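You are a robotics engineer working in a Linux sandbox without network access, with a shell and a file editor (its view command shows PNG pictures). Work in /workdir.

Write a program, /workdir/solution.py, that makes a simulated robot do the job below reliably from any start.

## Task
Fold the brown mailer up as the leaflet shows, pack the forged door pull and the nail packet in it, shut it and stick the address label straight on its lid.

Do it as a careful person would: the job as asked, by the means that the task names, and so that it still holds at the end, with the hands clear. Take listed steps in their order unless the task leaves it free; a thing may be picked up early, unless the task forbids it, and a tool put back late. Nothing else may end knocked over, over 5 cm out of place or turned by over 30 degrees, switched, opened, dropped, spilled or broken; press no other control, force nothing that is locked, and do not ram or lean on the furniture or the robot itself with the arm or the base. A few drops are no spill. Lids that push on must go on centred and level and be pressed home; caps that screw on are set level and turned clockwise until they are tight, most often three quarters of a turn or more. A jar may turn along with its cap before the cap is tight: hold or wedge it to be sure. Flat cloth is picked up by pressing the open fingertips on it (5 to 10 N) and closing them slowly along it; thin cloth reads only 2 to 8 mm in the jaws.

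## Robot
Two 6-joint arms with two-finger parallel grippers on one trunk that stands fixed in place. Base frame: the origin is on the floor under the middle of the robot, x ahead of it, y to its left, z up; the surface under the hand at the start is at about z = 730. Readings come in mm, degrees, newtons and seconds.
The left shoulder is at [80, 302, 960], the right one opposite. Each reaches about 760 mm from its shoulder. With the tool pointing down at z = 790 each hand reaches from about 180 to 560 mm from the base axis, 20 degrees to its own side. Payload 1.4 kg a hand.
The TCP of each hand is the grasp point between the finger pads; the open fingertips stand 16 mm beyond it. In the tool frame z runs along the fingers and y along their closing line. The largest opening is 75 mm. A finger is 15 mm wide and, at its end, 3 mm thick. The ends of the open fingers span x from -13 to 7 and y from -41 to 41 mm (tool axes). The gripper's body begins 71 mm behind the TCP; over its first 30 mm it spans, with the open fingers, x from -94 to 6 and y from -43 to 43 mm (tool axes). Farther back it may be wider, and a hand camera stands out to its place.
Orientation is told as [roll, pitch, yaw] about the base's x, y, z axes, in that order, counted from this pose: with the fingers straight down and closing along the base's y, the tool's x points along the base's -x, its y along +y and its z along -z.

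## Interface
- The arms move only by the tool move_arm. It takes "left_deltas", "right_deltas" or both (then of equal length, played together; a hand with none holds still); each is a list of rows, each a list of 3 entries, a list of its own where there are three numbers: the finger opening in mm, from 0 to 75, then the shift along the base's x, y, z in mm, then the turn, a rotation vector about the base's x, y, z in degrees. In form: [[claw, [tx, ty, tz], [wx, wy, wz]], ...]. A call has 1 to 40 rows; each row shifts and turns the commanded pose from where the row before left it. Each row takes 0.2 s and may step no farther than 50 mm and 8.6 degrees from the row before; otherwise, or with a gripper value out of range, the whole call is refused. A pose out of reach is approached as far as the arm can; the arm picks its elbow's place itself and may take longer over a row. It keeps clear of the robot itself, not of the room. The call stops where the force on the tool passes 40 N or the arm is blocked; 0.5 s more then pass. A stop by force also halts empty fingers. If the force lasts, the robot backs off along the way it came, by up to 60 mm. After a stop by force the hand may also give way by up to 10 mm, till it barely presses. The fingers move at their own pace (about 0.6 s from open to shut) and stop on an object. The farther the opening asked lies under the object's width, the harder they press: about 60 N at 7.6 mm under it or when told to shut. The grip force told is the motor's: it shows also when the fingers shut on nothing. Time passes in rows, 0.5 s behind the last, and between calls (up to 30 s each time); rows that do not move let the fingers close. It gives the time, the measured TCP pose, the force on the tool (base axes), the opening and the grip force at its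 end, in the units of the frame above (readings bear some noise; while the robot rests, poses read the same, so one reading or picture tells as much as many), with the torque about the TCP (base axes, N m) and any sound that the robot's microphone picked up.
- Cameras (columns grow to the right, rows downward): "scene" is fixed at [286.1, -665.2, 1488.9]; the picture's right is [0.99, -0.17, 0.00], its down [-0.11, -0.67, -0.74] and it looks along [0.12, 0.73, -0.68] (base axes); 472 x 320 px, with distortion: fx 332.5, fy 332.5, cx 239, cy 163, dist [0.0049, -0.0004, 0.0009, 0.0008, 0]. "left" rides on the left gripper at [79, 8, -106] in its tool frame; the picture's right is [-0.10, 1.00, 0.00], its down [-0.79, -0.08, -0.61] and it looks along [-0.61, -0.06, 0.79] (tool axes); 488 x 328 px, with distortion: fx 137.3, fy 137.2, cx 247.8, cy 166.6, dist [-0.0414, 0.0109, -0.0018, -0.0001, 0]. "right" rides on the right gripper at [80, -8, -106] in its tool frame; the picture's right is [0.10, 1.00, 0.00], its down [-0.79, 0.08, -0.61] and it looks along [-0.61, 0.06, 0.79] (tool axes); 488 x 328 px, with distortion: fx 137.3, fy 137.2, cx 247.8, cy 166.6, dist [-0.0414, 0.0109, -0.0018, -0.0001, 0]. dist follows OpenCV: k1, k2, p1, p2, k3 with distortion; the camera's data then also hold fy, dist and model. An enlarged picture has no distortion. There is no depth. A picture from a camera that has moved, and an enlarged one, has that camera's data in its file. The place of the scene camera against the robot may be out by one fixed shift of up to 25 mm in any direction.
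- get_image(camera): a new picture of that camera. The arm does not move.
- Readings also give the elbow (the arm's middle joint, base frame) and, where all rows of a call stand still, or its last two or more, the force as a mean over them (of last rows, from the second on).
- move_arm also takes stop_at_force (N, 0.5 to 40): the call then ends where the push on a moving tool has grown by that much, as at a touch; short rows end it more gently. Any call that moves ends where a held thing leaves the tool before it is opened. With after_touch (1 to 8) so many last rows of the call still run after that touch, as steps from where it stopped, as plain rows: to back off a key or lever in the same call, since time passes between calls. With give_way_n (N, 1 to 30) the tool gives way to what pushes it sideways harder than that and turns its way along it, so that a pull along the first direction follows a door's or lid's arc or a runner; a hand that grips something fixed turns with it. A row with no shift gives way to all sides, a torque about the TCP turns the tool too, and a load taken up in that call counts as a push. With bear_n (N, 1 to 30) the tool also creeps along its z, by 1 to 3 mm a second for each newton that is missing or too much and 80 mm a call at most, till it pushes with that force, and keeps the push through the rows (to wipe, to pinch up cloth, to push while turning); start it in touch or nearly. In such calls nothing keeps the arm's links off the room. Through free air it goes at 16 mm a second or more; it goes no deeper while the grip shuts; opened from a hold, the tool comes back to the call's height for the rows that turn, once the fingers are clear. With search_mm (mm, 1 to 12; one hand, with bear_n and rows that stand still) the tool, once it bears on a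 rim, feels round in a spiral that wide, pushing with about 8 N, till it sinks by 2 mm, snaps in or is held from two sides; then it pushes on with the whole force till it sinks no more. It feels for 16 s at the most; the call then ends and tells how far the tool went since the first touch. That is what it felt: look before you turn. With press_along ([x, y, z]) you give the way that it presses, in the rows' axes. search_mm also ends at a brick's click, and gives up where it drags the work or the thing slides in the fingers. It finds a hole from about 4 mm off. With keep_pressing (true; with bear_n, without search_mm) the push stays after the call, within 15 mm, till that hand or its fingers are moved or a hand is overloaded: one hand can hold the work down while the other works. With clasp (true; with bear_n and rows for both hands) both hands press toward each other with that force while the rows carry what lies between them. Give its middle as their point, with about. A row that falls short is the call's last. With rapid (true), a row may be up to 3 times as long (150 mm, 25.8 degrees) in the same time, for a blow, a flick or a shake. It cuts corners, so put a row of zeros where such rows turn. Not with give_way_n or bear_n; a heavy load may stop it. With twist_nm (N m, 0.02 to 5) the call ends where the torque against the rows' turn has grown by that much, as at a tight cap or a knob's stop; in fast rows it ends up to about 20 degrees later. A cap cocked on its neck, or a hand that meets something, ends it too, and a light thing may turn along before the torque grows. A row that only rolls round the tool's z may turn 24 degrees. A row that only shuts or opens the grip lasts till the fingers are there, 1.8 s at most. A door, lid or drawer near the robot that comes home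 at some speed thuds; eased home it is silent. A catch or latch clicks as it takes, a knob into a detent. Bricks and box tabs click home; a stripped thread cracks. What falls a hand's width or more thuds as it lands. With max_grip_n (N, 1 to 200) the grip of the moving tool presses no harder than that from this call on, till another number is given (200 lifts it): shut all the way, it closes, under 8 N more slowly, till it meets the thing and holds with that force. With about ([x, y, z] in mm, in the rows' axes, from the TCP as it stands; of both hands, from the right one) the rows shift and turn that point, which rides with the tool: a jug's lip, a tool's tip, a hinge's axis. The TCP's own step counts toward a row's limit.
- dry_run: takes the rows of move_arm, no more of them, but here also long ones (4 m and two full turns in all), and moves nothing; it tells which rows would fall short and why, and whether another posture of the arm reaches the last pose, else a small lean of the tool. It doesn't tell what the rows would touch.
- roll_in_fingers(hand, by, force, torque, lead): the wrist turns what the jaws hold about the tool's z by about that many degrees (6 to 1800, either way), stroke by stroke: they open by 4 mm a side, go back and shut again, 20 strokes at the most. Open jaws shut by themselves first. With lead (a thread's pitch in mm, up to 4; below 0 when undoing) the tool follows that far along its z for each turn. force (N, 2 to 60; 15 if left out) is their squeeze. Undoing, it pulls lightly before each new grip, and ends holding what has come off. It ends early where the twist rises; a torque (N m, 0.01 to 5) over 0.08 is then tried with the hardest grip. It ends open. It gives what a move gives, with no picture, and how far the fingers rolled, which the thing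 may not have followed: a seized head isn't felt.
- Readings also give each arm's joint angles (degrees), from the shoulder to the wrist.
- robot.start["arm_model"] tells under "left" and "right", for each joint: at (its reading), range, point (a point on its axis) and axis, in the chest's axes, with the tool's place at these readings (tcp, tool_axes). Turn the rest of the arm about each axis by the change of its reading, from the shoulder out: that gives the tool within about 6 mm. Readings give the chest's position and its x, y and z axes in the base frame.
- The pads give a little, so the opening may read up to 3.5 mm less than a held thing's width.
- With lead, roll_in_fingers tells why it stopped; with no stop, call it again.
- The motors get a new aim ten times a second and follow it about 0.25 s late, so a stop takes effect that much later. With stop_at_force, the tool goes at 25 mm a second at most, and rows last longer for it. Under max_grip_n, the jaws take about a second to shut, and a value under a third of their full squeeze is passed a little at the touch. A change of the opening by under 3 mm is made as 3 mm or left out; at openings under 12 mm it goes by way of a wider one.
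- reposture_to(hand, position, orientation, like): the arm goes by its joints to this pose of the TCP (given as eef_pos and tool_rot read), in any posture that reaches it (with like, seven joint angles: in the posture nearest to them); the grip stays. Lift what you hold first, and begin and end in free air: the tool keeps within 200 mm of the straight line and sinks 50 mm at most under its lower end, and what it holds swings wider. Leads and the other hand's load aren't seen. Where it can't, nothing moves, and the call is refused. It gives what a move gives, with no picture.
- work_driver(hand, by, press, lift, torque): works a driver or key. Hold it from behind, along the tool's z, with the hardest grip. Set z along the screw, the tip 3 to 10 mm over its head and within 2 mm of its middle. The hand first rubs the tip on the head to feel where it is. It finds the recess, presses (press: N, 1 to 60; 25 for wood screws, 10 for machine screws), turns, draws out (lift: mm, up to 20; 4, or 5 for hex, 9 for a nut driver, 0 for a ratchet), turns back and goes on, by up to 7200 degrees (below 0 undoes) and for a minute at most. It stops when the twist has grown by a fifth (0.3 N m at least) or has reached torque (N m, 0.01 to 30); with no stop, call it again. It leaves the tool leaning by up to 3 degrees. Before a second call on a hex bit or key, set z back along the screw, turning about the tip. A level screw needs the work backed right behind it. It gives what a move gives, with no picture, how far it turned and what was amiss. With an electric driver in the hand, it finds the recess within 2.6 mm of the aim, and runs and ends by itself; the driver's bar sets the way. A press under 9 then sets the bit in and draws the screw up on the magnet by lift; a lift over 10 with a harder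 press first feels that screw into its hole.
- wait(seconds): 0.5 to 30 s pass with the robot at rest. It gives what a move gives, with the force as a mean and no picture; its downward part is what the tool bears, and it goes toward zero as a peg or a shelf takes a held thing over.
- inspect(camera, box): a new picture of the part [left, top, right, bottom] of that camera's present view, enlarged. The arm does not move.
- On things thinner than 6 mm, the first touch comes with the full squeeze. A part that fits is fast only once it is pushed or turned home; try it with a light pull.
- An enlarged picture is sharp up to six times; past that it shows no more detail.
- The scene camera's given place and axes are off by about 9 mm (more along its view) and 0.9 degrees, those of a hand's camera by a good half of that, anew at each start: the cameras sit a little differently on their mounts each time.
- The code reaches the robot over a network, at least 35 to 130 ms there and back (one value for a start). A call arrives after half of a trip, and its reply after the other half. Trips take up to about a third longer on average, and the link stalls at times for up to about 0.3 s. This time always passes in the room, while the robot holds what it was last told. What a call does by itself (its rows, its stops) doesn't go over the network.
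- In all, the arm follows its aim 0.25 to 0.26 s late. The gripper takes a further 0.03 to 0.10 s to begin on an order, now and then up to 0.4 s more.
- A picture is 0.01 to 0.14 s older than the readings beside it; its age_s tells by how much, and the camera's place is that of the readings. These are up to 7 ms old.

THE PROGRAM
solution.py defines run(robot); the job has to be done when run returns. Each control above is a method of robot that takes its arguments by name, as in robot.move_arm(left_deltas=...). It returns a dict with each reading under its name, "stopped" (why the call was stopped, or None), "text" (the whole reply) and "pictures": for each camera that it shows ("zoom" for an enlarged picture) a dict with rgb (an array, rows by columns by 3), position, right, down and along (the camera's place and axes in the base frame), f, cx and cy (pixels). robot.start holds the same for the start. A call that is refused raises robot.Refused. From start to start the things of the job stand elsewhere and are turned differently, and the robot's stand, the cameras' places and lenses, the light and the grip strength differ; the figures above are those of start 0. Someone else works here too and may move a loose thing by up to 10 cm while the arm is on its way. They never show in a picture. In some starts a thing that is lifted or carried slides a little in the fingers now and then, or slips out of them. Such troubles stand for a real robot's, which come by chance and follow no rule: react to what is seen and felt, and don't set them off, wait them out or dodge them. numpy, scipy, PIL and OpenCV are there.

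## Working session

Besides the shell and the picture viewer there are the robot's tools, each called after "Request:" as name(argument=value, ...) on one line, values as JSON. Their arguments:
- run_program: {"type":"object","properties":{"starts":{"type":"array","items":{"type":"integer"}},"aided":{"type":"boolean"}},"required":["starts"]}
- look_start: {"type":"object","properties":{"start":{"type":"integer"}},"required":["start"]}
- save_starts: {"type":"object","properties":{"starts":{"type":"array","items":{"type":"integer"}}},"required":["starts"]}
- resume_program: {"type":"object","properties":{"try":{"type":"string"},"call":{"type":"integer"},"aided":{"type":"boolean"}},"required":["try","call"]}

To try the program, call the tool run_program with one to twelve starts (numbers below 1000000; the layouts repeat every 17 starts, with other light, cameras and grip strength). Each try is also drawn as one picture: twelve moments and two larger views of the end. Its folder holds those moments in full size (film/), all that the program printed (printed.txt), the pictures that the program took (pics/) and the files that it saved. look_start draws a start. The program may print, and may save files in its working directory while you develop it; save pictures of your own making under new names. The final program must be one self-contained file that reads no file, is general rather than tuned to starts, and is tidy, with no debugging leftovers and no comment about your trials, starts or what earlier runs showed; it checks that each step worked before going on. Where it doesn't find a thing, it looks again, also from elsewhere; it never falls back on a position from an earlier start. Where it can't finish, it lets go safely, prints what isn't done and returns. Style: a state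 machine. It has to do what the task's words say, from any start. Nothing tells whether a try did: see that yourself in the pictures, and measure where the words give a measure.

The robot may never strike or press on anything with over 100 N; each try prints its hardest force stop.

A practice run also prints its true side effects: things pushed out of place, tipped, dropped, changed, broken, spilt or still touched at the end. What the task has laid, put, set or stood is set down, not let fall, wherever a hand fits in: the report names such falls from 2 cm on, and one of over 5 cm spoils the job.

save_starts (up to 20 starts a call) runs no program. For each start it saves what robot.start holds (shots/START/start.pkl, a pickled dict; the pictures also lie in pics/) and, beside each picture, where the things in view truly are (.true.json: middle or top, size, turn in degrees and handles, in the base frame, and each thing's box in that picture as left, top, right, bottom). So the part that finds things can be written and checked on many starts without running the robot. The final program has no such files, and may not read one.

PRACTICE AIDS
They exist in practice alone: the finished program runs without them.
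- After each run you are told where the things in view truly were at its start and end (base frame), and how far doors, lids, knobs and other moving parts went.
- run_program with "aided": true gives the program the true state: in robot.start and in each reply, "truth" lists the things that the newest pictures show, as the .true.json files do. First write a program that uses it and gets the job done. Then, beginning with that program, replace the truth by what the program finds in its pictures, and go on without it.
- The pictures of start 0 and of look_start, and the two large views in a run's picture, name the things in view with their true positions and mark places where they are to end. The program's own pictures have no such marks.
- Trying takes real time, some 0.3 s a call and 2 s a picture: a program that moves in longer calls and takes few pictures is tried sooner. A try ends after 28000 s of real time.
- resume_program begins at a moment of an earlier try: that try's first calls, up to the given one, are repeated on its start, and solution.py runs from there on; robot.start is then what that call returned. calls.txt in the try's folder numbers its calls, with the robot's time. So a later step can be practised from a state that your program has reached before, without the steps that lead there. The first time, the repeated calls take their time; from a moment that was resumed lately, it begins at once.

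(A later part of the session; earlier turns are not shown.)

View /workdir/v/m.png

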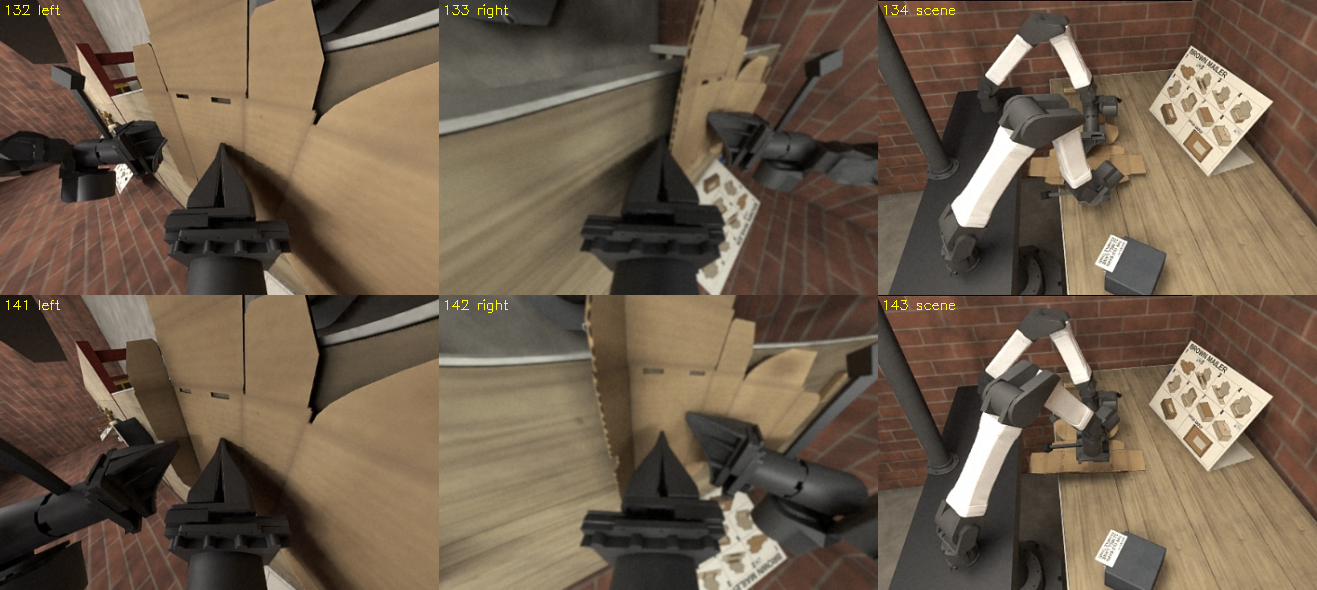

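```bash
cd /workdir; ls; wc -l src/*; cat b
```

```text
b
dev
mk
mont.py
old
pics
pv
rect.py
runs
shots
solution.py
src
start0
tr
v
  139 src/a_math.py
  118 src/b_arm.py
  176 src/c_rig.py
   91 src/d_mailer.py
   63 src/e_view.py
  149 src/f_fit.py
  165 src/g_eyes.py
   89 src/h_things.py
  139 src/i_poses.py
  124 src/j_plan.py
   17 src/k_track.py
  239 src/x_hands.py
  303 src/y_job.py
 1812 total
#!/bin/bash
# ./b [RUN CALL] ; env STOP=state, TRUTH=0/1 (act on the true mailer shape), JOB=files of the job (default src/[x-z]*.py)
cd /workdir; cat src/[a-w]*.py > solution.py; J0=$(wc -l < solution.py); cat ${JOB:-src/[xy]*.py} >> solution.py; J1=$(wc -l < solution.py); cat dev/h.py >> solution.py
if [ -n "$1" ]; then echo "RESUME=('$1',$2)" >> solution.py; else echo "RESUME=None" >> solution.py; fi
echo "STOP='$STOP'; TRUTH=${TRUTH:-0}; JOB0=$J0; JOB1=$((J1+1))" >> solution.py; python3 -m pyflakes solution.py 2>/dev/null | head; python3 -c "import ast;ast.parse(open('solution.py').read())"
```

```bash
cd /workdir; cat src/a_math.py src/b_arm.py
```

```text
from collections import namedtuple

import cv2
import numpy as np
from scipy import ndimage
from scipy.spatial import cKDTree
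from scipy.spatial.transform import Rotation

TABLE = 730.0
HANDS = ('left', 'right')
OTHER = {'left': 'right', 'right': 'left'}
SIDE = {'left': 1, 'right': -1}
UP = np.array([0.0, 0.0, 1.0])
DOWN = np.diag([-1.0, 1.0, -1.0])
ZERO = np.zeros(3)


class Trouble(Exception):
    """A step did not go as it should."""


def vec(*values):
    return np.array(values, float)


def norm(v):
    return np.sqrt(dot(v, v))


def dot(a, b):
    return np.einsum('...i,...i->...', a, b)


def unit(v):
    return v / np.maximum(norm(v), 1e-9)[..., None]


def apply(R, v):
    return np.einsum('...ij,...j->...i', R, v)


def inverse(R):
    return np.swapaxes(R, -1, -2)


def sin(degrees):
    return np.sin(np.radians(degrees))


def cos(degrees):
    return np.cos(np.radians(degrees))


def tan(degrees):
    return np.tan(np.radians(degrees))


def wrap(degrees):
    return (degrees + 180.0) % 360.0 - 180.0


def azimuth(v):
    return np.degrees(np.arctan2(v[..., 1], v[..., 0]))


def grid(*axes):
    """Every combination of the values given, one to a row."""
    return np.stack(np.meshgrid(*axes, indexing='ij'), -1).reshape(-1, len(axes)).astype(float)


def span(reach, step):
    return step * np.arange(-(reach // step), reach // step + 1)


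def about(axis, degrees):
    """Rotation matrices about one unit axis."""
    K = np.cross(np.eye(3), axis)
    degrees = np.asarray(degrees, float)[..., None, None]
    return np.eye(3) + sin(degrees) * K + (1 - cos(degrees)) * (K @ K)


def turn(rotvec):
    """Rotation matrices of rotation vectors in degrees."""
    rotvec = np.asarray(rotvec, float)
    return Rotation.from_rotvec(rotvec.reshape(-1, 3), degrees=True).as_matrix().reshape(*rotvec.shape, 3)


def turn_of(R):
    """Rotation vectors, in degrees, of rotation matrices."""
    return Rotation.from_matrix(R.reshape(-1, 3, 3)).as_rotvec(degrees=True).reshape(R.shape[:-1])


def Rx(degrees):
    return about((1, 0, 0), degrees)


def Ry(degrees):
    return about((0, 1, 0), degrees)


def Rz(degrees):
    return about(UP, degrees)


class Goal(namedtuple('Goal', 'p R claw tip push')):
    """A pose for one hand: the tool point `tip` at p, with the tool's axes R, pushing with `push` newtons."""

    def shifted(self, shift):
        return self._replace(p=self.p + shift)

    def tcp(self):
        return self.p - self.R @ self.tip


class Place:
    """A frame on the table. With mirror = -1 its x axis is reversed, so one plan serves both sides."""

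    def __init__(self, xy, yaw, mirror=1):
        self.xy, self.yaw, self.mirror = vec(*xy[:2]), wrap(yaw), mirror
        self.origin = vec(*self.xy, TABLE)
        self.axes = Rz(yaw) * [mirror, 1, 1]

    def world(self, points):
        return np.asarray(points, float) @ self.axes.T + self.origin

    def local(self, points):
        return (np.asarray(points, float) - self.origin) @ self.axes

    def goal(self, at, lean=(0, 0), cam=0, claw=0, finger=(0, 0), push=ZERO):
        """Fingertips at `at`, the wrist leaning toward +x and +y by `lean` degrees, the camera side toward
        the azimuth `cam`. With `finger`, the tip of the finger on that side is placed, not the middle."""
        R = self.axes @ Rx(-lean[1]) @ Ry(lean[0]) @ Rz(cam - 180) @ DOWN * [1, self.mirror, 1]
        which = np.sign(np.round(R[:, 1] @ self.axes @ vec(*finger, 0), 6))
        return Goal(self.world(at), R, claw, vec(1, which * claw / 2, 16), self.axes @ vec(*push))

    def swung(self, goal, point, axis, degrees):
        """A goal turned about a line that is given in this frame."""
        R, pivot = about(self.axes @ vec(*axis), degrees * self.mirror), self.world(point)
        return goal._replace(p=pivot + R @ (goal.p - pivot), R=R @ goal.R, push=R @ goal.push)


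# ---------------------------------------------------------------- arms

JOINTS = [0, 1, 3, 4, 5, 6]
JOINT_STIFFNESS = vec(250, 300, 300, 30, 25, 9)     # of the motors, N m per radian
FLEX = vec(0.05, 0.05, 0.15, 0.35, 0.35, 0.35)      # behind the encoders, degrees per N m
# An arm's errors: joint offsets, sag under its weight, play, and the shift and turn of its root and its camera.
OFFSET, SAG, PLAY, ROOT, MOUNT = (slice(first, first + 6) for first in range(0, 30, 6))
USUAL_ERRORS = np.r_[0, -1, 0.5, 0.2, -0.3, -0.3, 0, 0.08, 0.12, 0.36, 0.11, 0.1, 0, 0, 0, 0.08, 0.06, 0.7,
                     9, 0, -1, 0, -0.1, 0, np.zeros(6)]
ERROR_SPREAD = np.r_[0.9, 0.9, 0.9, 2.2, 2.2, 2.2, 0.01, 0.05, 0.1, 0.15, 0.15, 0.2, 0.01, 0.01, 0.01, 0.1, 0.1, 0.4,
                     7, 6, 3, 0.15, 0.15, 0.4, 5, 5, 5, 0.5, 0.5, 0.5]
# Balls that cover the gripper: centre in the tool frame, radius, and the side to which they open.
GRIPPER = vec(*[(*ball, side) for side in (1, -1) for ball in (
    (1, 0, 12, 5), (-5, 0, -6, 12), (-15, 0, -28, 20), (-30, 0, -52, 24), (-70, 0, -56, 18))],
    *[(x, y, -84, 15, 0) for x in (-8, -44, -80) for y in (29, -29)],
    (-43, 0, -115, 32, 0), (35, 0, -125, 10, 0), (86, 0, -122, 19, 0))
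RADII = np.r_[GRIPPER[:, 3], 34, 33, 50, 33, 26]


class Arm:
    """Kinematics of one arm, and the map between its readings and where it truly is. All of it takes batches."""

    def __init__(self, start, hand):
        model = start['arm_model'][hand]
        chest, origin = np.array(start['chest axes']).T, np.array(start['chest position'])
        self.q0 = np.array(model['at'])[JOINTS]
        self.range = np.array(model['range'])[JOINTS]
        self.points = np.array(model['point'])[JOINTS] @ chest.T + origin
        self.axes = unit(np.array(model['axis'])[JOINTS] @ chest.T)
        self.p0 = chest @ model['tcp'] + origin
        self.R0 = turn(turn_of(chest @ np.array(model['tool_axes']).T))
        P, A = self.points, self.axes
        wrist = P[4] + A[4] * ((P[5] - P[4]) @ A[4])
        self.shoulder = P[0]
        self.lengths = norm((P[1] - P[0])[:2]), norm(P[2] - P[1]), norm(P[3] - P[2]), norm(wrist - P[3])
        self.wrist = self.R0.T @ (wrist - self.p0)
        self.zero = np.zeros(6)
        self.zero = self.q0 - self.solve(self.p0, self.R0)[0]
        self.errors = USUAL_ERRORS.copy()

    def forward(self, q):
        """TCP, tool axes, joint axes and points on them."""
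        R, t, axes, points = np.broadcast_to(np.eye(3), (*q.shape[:-1], 3, 3)), ZERO, [], []
        for k, (axis, point) in enumerate(zip(self.axes, self.points)):
            axes.append(R @ axis)
            points.append(R @ point + t)
            R = R @ about(axis, q[..., k] - self.q0[k])
            t = points[-1] - R @ point
        return R @ self.p0 + t, R @ self.R0, np.stack(axes, -2), np.stack(points, -2)

    def solve(self, p, R):
        """Joint angles, and the room that is left to the nearest limit in about degrees."""
        r0, l1, l2, l3 = self.lengths
        sense = np.sign(self.axes[0, 2])
        wrist = p + R @ self.wrist
        out = unit((wrist - self.shoulder) * [1, 1, 0])
        z = R[..., 2]
        side = np.arcsin(np.clip(dot(z, np.cross(UP, out)), -1, 1))
        pitch = np.arctan2(dot(z, out), z[..., 2]) % (2 * np.pi)
        s, c = np.sin(pitch)[..., None], np.cos(pitch)[..., None]
        across = s * UP - c * out
        reach = wrist - l3 * (s * out + c * UP) - vec(*self.shoulder[:2], self.points[1, 2]) - r0 * out
        length = np.minimum(norm(reach), l1 + l2 - 1e-6)
        bend = np.arccos(np.clip((length ** 2 - l1 ** 2 - l2 ** 2) / (2 * l1 * l2), -1, 1))
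        lift = np.arctan2(dot(reach, out), reach[..., 2]) - np.arcsin(np.minimum(l2 * np.sin(bend) / length, 1))
        roll = np.arctan2(dot(R[..., 1], across), -dot(R[..., 0], across))
        q = self.zero + np.degrees(np.stack([sense * np.radians(azimuth(out)), lift, bend, pitch - lift - bend,
                                             -sense * side, sense * roll], -1))
        return q, np.minimum(self.room(q), 0.7 * (l1 + l2 - norm(reach)))

    def room(self, q):
        return np.minimum(q - self.range[:, 0], self.range[:, 1] - q).min(-1)

    def cover(self, q, claw):
        """Centres of the balls that cover the gripper, the wrist and the forearm's end."""
        p, R, _, P = self.forward(q)
        wrist, knuckle = p + R @ self.wrist, P[..., 3, :]
        back = unit(P[..., 2, :] - knuckle)
        links = [wrist, wrist + 70 * unit(P[..., 4, :] - wrist), *[knuckle + k * back for k in (-9, 70, 130)]]
        gripper = GRIPPER[:, :3] + GRIPPER[:, 4:] * vec(0, claw / 2, 0)
        return np.concatenate([p[..., None, :] + gripper @ inverse(R), np.stack(links, -2)], -2)

    def torques(self, q, load=ZERO):
        """Joint torques from the arm's weight and from a load at the TCP."""
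        p, R, A, P = self.forward(q)
        masses = [(1, 1.3, P[..., 1:3, :].mean(-2)), (2, 1.0, P[..., 2:4, :].mean(-2)), (3, 0.45, P[..., 4, :]),
                  (4, 0.4, P[..., 5, :]), (5, 0.6, p + R @ vec(-43, 0, -90))]
        weight = sum(dot(A, np.cross(centre[..., None, :] - P, -9.81e-3 * mass * UP)) * (np.arange(6) <= link)
                     for link, mass, centre in masses)
        return weight, dot(A, np.cross(p[..., None, :] - P, load / 1000))

    def bent(self, q, errors, load=ZERO):
        """The true joint angles at these readings."""
        weight, extra = self.torques(q, load)
        return (q + errors[..., OFFSET] + errors[..., SAG] * weight + FLEX * extra
                + errors[..., PLAY] * np.tanh((weight + extra) / 0.03))

    def truly(self, q, errors, load=ZERO):
        """Where the tool truly is at these readings."""
        p, R = self.forward(self.bent(q, errors, load))[:2]
        swing, middle = turn(errors[..., ROOT][..., 3:]), vec(380, 0, TABLE)
        return apply(swing, p - middle) + middle + errors[..., ROOT][..., :3], swing @ R

    def reading(self, goal):
        """The pose to command for a goal."""
        p, R = goal.tcp(), goal.R
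        for _ in range(4):
            q, room = self.solve(p, R)
            if room < -15:
                raise Trouble('a pose is out of reach')
            ideal = self.forward(q)[0]
            got, axes = self.truly(q, self.errors)
            p, R = goal.tcp() + ideal - got, goal.R @ axes.T @ R
        _, _, A, P = self.forward(q)
        give = np.degrees(dot(A, np.cross(p + R @ goal.tip - P, goal.push / 1000)) / JOINT_STIFFNESS)
        return p + np.radians(give) @ np.cross(A, p - P), turn(give @ A) @ R
```

```bash
cd /workdir; cat src/c_rig.py src/d_mailer.py
```

```text
# ---------------------------------------------------------------- moving

class Rig:
    """Both arms, moved by goals. `obstacles` holds the points that free moves keep clear of, and `cargo` those
    of what a hand carries, in its tool's frame."""

    def __init__(self, robot):
        self.robot, self.state = robot, robot.start
        self.arms = {h: Arm(robot.start, h) for h in HANDS}
        self.command = {h: self.read(h) for h in HANDS}
        self.claw = {h: float(np.clip(round(self.width(h)), 0, 75)) for h in HANDS}
        self.goal = {h: Goal(*self.pose(h), self.claw[h], ZERO, ZERO) for h in HANDS}
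        self.obstacles = cKDTree([ZERO])
        self.cargo = {h: np.zeros((0, 3)) for h in HANDS}
        self.bias = {h: ZERO for h in HANDS}
        self.clicks = 0

    def read(self, hand):
        angles = Rotation.from_euler('xyz', self.state[hand + '_tool_rot'], degrees=True)
        return vec(*self.state[hand + '_eef_pos']), angles.as_matrix() @ DOWN

    def joints(self, hand):
        return self.arms[hand].solve(*self.read(hand))[0]

    def pose(self, hand, load=ZERO):
        arm = self.arms[hand]
        return arm.truly(self.joints(hand), arm.errors, load)

    def tip(self, hand):
        p, R = self.pose(hand)
        return p + R @ self.goal[hand].tip

    def force(self, hand):
        return vec(*self.state[hand + '_wrist_force'])

    def width(self, hand):
        return self.state[hand + '_gripper_width']

    def balls(self, hand):
        arm = self.arms[hand]
        return arm.cover(arm.bent(self.joints(hand), arm.errors), self.width(hand))

    def call(self, control, **arguments):
        self.state = getattr(self.robot, control)(**arguments)
        self.clicks += 'click' in self.state.get('heard', '')

    def play(self, paths, speed, spin, **options):
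        """Plays a list of (TCP, axes, opening), as the arm reads them, for each hand named."""
        now, rows, poses = dict(self.command), {h: [] for h in paths}, {h: [] for h in paths}
        for i in range(max(map(len, paths.values()))):
            ends = {h: path[min(i, len(path) - 1)] for h, path in paths.items()}
            steps = {h: (p - now[h][0], turn_of(R @ now[h][1].T)) for h, (p, R, _) in ends.items()}
            count = int(max(max(norm(d) / speed, norm(w) / spin) for d, w in steps.values())) + 1
            for h, (d, w) in steps.items():
                rows[h] += [[float(ends[h][2]), (d / count).tolist(), (w / count).tolist()]] * count
                poses[h] += [(now[h][0] + d * t, turn(w * t) @ now[h][1]) for t in np.arange(1, count + 1) / count]
                now[h] = ends[h][:2]
        for first in range(0, len(next(iter(rows.values()))), 40):
            part = slice(first, first + 40)
            self.call('move_arm', **{h + '_deltas': rows[h][part] for h in paths}, **options)
            for h in paths:
                self.command[h], self.claw[h] = poses[h][part][-1], rows[h][part][-1][0]
            short = [f'{key}: {self.state[key]}' for key in self.state if 'out of reach' in key]
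            if self.state['stopped'] or short:
                self.command.update({h: self.read(h) for h in paths})
                raise Trouble(self.state['stopped'] or short[0])

    def move(self, paths, speed=30, spin=7, **options):
        """Plays a list of goals for each hand named; speed and spin are mm and degrees a row."""
        readings = {h: [(*self.arms[h].reading(g), g.claw) for g in path] for h, path in paths.items()}
        self.goal.update({h: path[-1] for h, path in paths.items()})
        self.play(readings, speed, spin, **options)

    def go(self, hand, *goals, **options):
        self.move({hand: list(goals)}, **options)

    def gaps(self, hand, q, claw):
        """What is left beyond the margins to the joints' limits, the things, the table, the trunk and the other arm."""
        arm, other = self.arms[hand], OTHER[hand]
        read, true = arm.cover(q, claw), arm.cover(arm.bent(q, arm.errors), claw)
        near = np.minimum(norm(true[:, :, None] - self.balls(other)),
                          norm(read[:, :, None] - self.arms[other].cover(self.joints(other), self.width(other))))
        gaps = [self.obstacles.query(true, distance_upper_bound=120)[0].clip(0, 120) - 20, true[..., 2] - TABLE - 20,
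                np.maximum(read[..., 0] - 180, read[..., 2] - 970), norm((read - arm.shoulder)[..., :2]) - 70,
                (near - RADII).min(-1) - 15]
        p, R = arm.truly(q, arm.errors)
        cargo = p[:, None] + np.r_[[ZERO], self.cargo[hand]] @ inverse(R)
        load = np.minimum(self.obstacles.query(cargo, distance_upper_bound=120)[0], cargo[..., 2] - TABLE).min(-1)
        return np.stack([arm.room(q) - 6, load - 15, *[(gap - RADII).min(-1) for gap in gaps]], -1)

    def route(self, hand, start, end, claw):
        """Joint angles between which straight moves are free. Margins are let off near a tight start or end."""
        ends = np.stack([start, end])
        least = self.gaps(hand, ends, claw) - 1.5

        def clear(q):
            away = norm(q[:, None] - ends)[..., None]
            return (self.gaps(hand, q, claw) >= np.minimum(0, (least + 0.4 * away).min(1))).all(-1)

        def free(a, b):
            return all(clear(np.linspace(a, b, int(abs(b - a).max() / step) + 2)).all() for step in (12, 1.5))

        if free(start, end):
            return [start, end]
        chance = np.random.default_rng(0)
        for spread in (1, 2):
            along = chance.uniform(-0.3, 1.3, (500, 1)).clip(0, 1)
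            vias = start + along * (end - start) + spread * chance.random((500, 1)) * chance.normal(0, 20, (500, 6))
            vias = vias[clear(vias)]
            reached = [], []
            for via in vias[np.argsort(norm(vias - start) + norm(vias - end))]:
                first, last = free(start, via), free(via, end)
                if first and last:
                    return [start, via, end]
                if first or last:
                    for other in sorted(reached[int(first)], key=lambda q: norm(q - via))[:2]:
                        if free(via, other):
                            return [start, via, other, end] if first else [start, other, via, end]
                    reached[int(last)].append(via)
        raise Trouble(f'no free way for the {hand} hand')

    def travel(self, hand, goal):
        """Goes to a goal by a way that keeps clear of everything."""
        arm = self.arms[hand]
        end, room = arm.solve(*arm.reading(goal))
        if room < 0:
            raise Trouble(f'a pose is out of the {hand} hand\'s reach')
        claw = max(goal.claw, self.width(hand))
        if self.gaps(hand, end[None], claw)[0, -1] < -30:
            raise Trouble(f'the {OTHER[hand]} arm is in the way')
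        corners = self.route(hand, self.joints(hand), end, claw)
        path = []
        for a, b in zip(corners, corners[1:]):
            q = np.linspace(a, b, 120)
            p, R = arm.forward(q)[:2]
            rows = np.maximum(norm(np.diff(p, axis=0)) / 40, norm(turn_of(R[1:] @ inverse(R[:-1]))) / 7.5).cumsum()
            marks = np.searchsorted(rows, np.linspace(0, rows[-1], int(rows[-1]) + 2)[1:] - 1e-9) + 1
            path += [(p[k], R[k], goal.claw) for k in [*marks, *marks[-1:][:b is not end]]]
        self.goal[hand] = goal
        self.play({hand: path}, 49, 8.5)

    def follow(self, hand, path, speed=6, limit=18, every=2, again=0, pause=0, onward=False):
        """Plays a path against a load: after every few goals, the aim is moved by what the tip still lacks.
        A path that goes onward from the last one keeps what that had gathered."""
        bias = self.bias[hand] if onward else ZERO
        for first in [*range(0, len(path), every), *[len(path)] * again]:
            part = path[first:first + every] or path[-1:]
            self.go(hand, *[goal.shifted(bias) for goal in part], speed=speed)
            if pause:
                self.wait(pause)
            self.bias[hand] = bias
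            bias = bias + 0.75 * (part[-1].p - self.tip(hand))
            bias = bias * min(1, limit / max(norm(bias), 1e-6))

    def touch(self, hand, goal, force):
        """Lowers a hand from just above a goal till it bears on something; gives how far under the goal it aims."""
        self.go(hand, goal.shifted(7 * UP), speed=3)
        free, depth = self.force(hand)[2], -3.0
        while depth < 14:
            self.go(hand, goal.shifted(-depth * UP), speed=3)
            lack = force - self.force(hand)[2] + min(free, 4)
            if lack <= 0 and self.force(hand)[2] > 5:
                return depth
            depth += np.clip(1 + lack / 4, 1.5, 2.5)
        raise Trouble('no surface under the fingers')

    def grip(self, hand, claw):
        self.goal[hand] = self.goal[hand]._replace(claw=claw)
        self.claw[hand] = claw
        self.call('move_arm', **{hand + '_deltas': [[float(claw), [0, 0, 0], [0, 0, 0]]] * 2})
        return self.width(hand)

    def wait(self, seconds):
        self.call('wait', seconds=seconds)


# ---------------------------------------------------------------- the mailer

def both(*half):
    return vec(*half, *[(-x, y) for x, y in half[::-1]])


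# In its own frame the blank lies flat, x along the long walls and y toward the lid. For each panel: the one
# that it hangs on, the way it points, how far out its hinge lies, and its outline.
Panel = namedtuple('Panel', 'parent way hinge outline')
CARD = 2.6
EAR = vec((85, 57.3), (131, 57.3), (134.7, 61), (134.7, 87), (110.5, 100.7), (85, 103))
PANELS = {
    'base': Panel(None, ZERO, 0, both((88.2, -54), (88.2, 54))),
    'front': Panel('base', vec(0, -1, 0), 54, both((0.1, -94.3), (7.6, -97.4), (10.7, -105), (85, -105), (85, -54))),
    'back': Panel('base', vec(0, 1, 0), 54, both((85, 54), (85, 105))),
    'lid': Panel('back', vec(0, 1, 0), 105, both((77.3, 105), (77.3, 209.5))),
    'tuck': Panel('lid', vec(0, 1, 0), 209.5,
                  both((72.5, 209.5), (72.5, 233), (71, 241), (66.6, 247.4), (60, 251.8), (52.5, 253.3)))}
PANELS.update({
    name + mark: Panel(parent.replace('*', mark), vec(sign, 0, 0), hinge, vec(*outline) * [sign, 1])
    for sign, mark in ((1, '+'), (-1, '-')) for name, parent, hinge, outline in (
        ('front ear', 'front', 85, EAR * [1, -1]), ('back ear', 'back', 85, EAR),
        ('wing', 'lid', 77.3, [(77.3, 107.3), (85, 109), (97.5, 118), (108, 132), (118.7, 151), (118.7, 187.5),
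                               (77.3, 201.5)]),
        ('outer', 'base', 88.2, [(88.2, -55.3), (139.4, -55.3), (139.4, 55.3), (88.2, 55.3)]),
        ('top', 'outer*', 139.4, [(139.4, -51.3), (146, -51), (146, 51), (139.4, 51.3)]),
        ('inner', 'top*', 146, [(146, -51), (195, -48), (195, 48), (146, 51)]))})
NAMES = list(PANELS)
# A shape is the mailer's x, y and yaw, and then the angle of each hinge.
AT = {name: index for index, name in enumerate(['x', 'y', 'yaw', *NAMES[1:]])}


def shape_of(**values):
    return vec(*[values.get(name, 0) for name in AT])


def frames(shape):
    """Axes and origins of all panels: they take points of the flat blank, z from the card's middle, into the room."""
    R = [Rz(shape[..., 2])]
    t = [shape[..., :3] * [1, 1, 0] + (TABLE + CARD / 2) * UP]
    for name in NAMES[1:]:
        parent, way, hinge, _ = PANELS[name]
        k = NAMES.index(parent)
        R.append(R[k] @ about(np.cross(way, UP), shape[..., AT[name]]))
        t.append(t[k] + (R[k] - R[-1]) @ (hinge * way))
    return np.stack(R, -3), np.stack(t, -2)


def placed(shape, panels, points):
    R, t = frames(shape)
    return apply(R[..., panels, :, :], points) + t[..., panels, :]


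def folded(panel, points, angles):
    """Where points of one panel lie in the mailer's frame at these hinge angles."""
    return placed(shape_of(**angles), NAMES.index(panel), np.asarray(points, float)) - TABLE * UP


def panel_at(points):
    """The panel that each point of the flat blank lies on, or -1."""
    cells = np.clip(np.rint(2 * points[..., :2]).astype(int) + 600, 0, 1199)
    return PLAN[cells[..., 1], cells[..., 0]]


def plan_of_panels():
    plan = np.full((1200, 1200), -1, np.int16)
    for index, panel in enumerate(PANELS.values()):
        cv2.fillPoly(plan, [np.rint(2 * panel.outline + 600).astype(np.int32)], index)
    return plan


def rim_of_panels(step):
    """Points along the panels' edges: their panel, their place, and the way out of the panel."""
    rim = []
    for index, panel in enumerate(PANELS.values()):
        corners = np.c_[panel.outline, np.zeros(len(panel.outline))]
        for a, b in zip(corners, np.roll(corners, -1, 0)):
            count, out = int(norm(b - a) / step + 0.2), unit(np.cross(b - a, UP))
            out *= -1 if panel_at((a + b) / 2 + 1.5 * out) == index else 1
            rim += [(index, a + (b - a) * (k + 0.5) / count, out) for k in range(count)]
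    return [np.array(column) for column in zip(*rim)]


PLAN = plan_of_panels()
RIM_PANEL, RIM, RIM_OUT = rim_of_panels(6)
RIM_NEXT = panel_at(RIM + 3 * RIM_OUT)
FACE = grid(span(200, 8), span(260, 8) + 3, [0])
FACE = FACE[panel_at(FACE) >= 0]
FACE_PANEL = panel_at(FACE)
```

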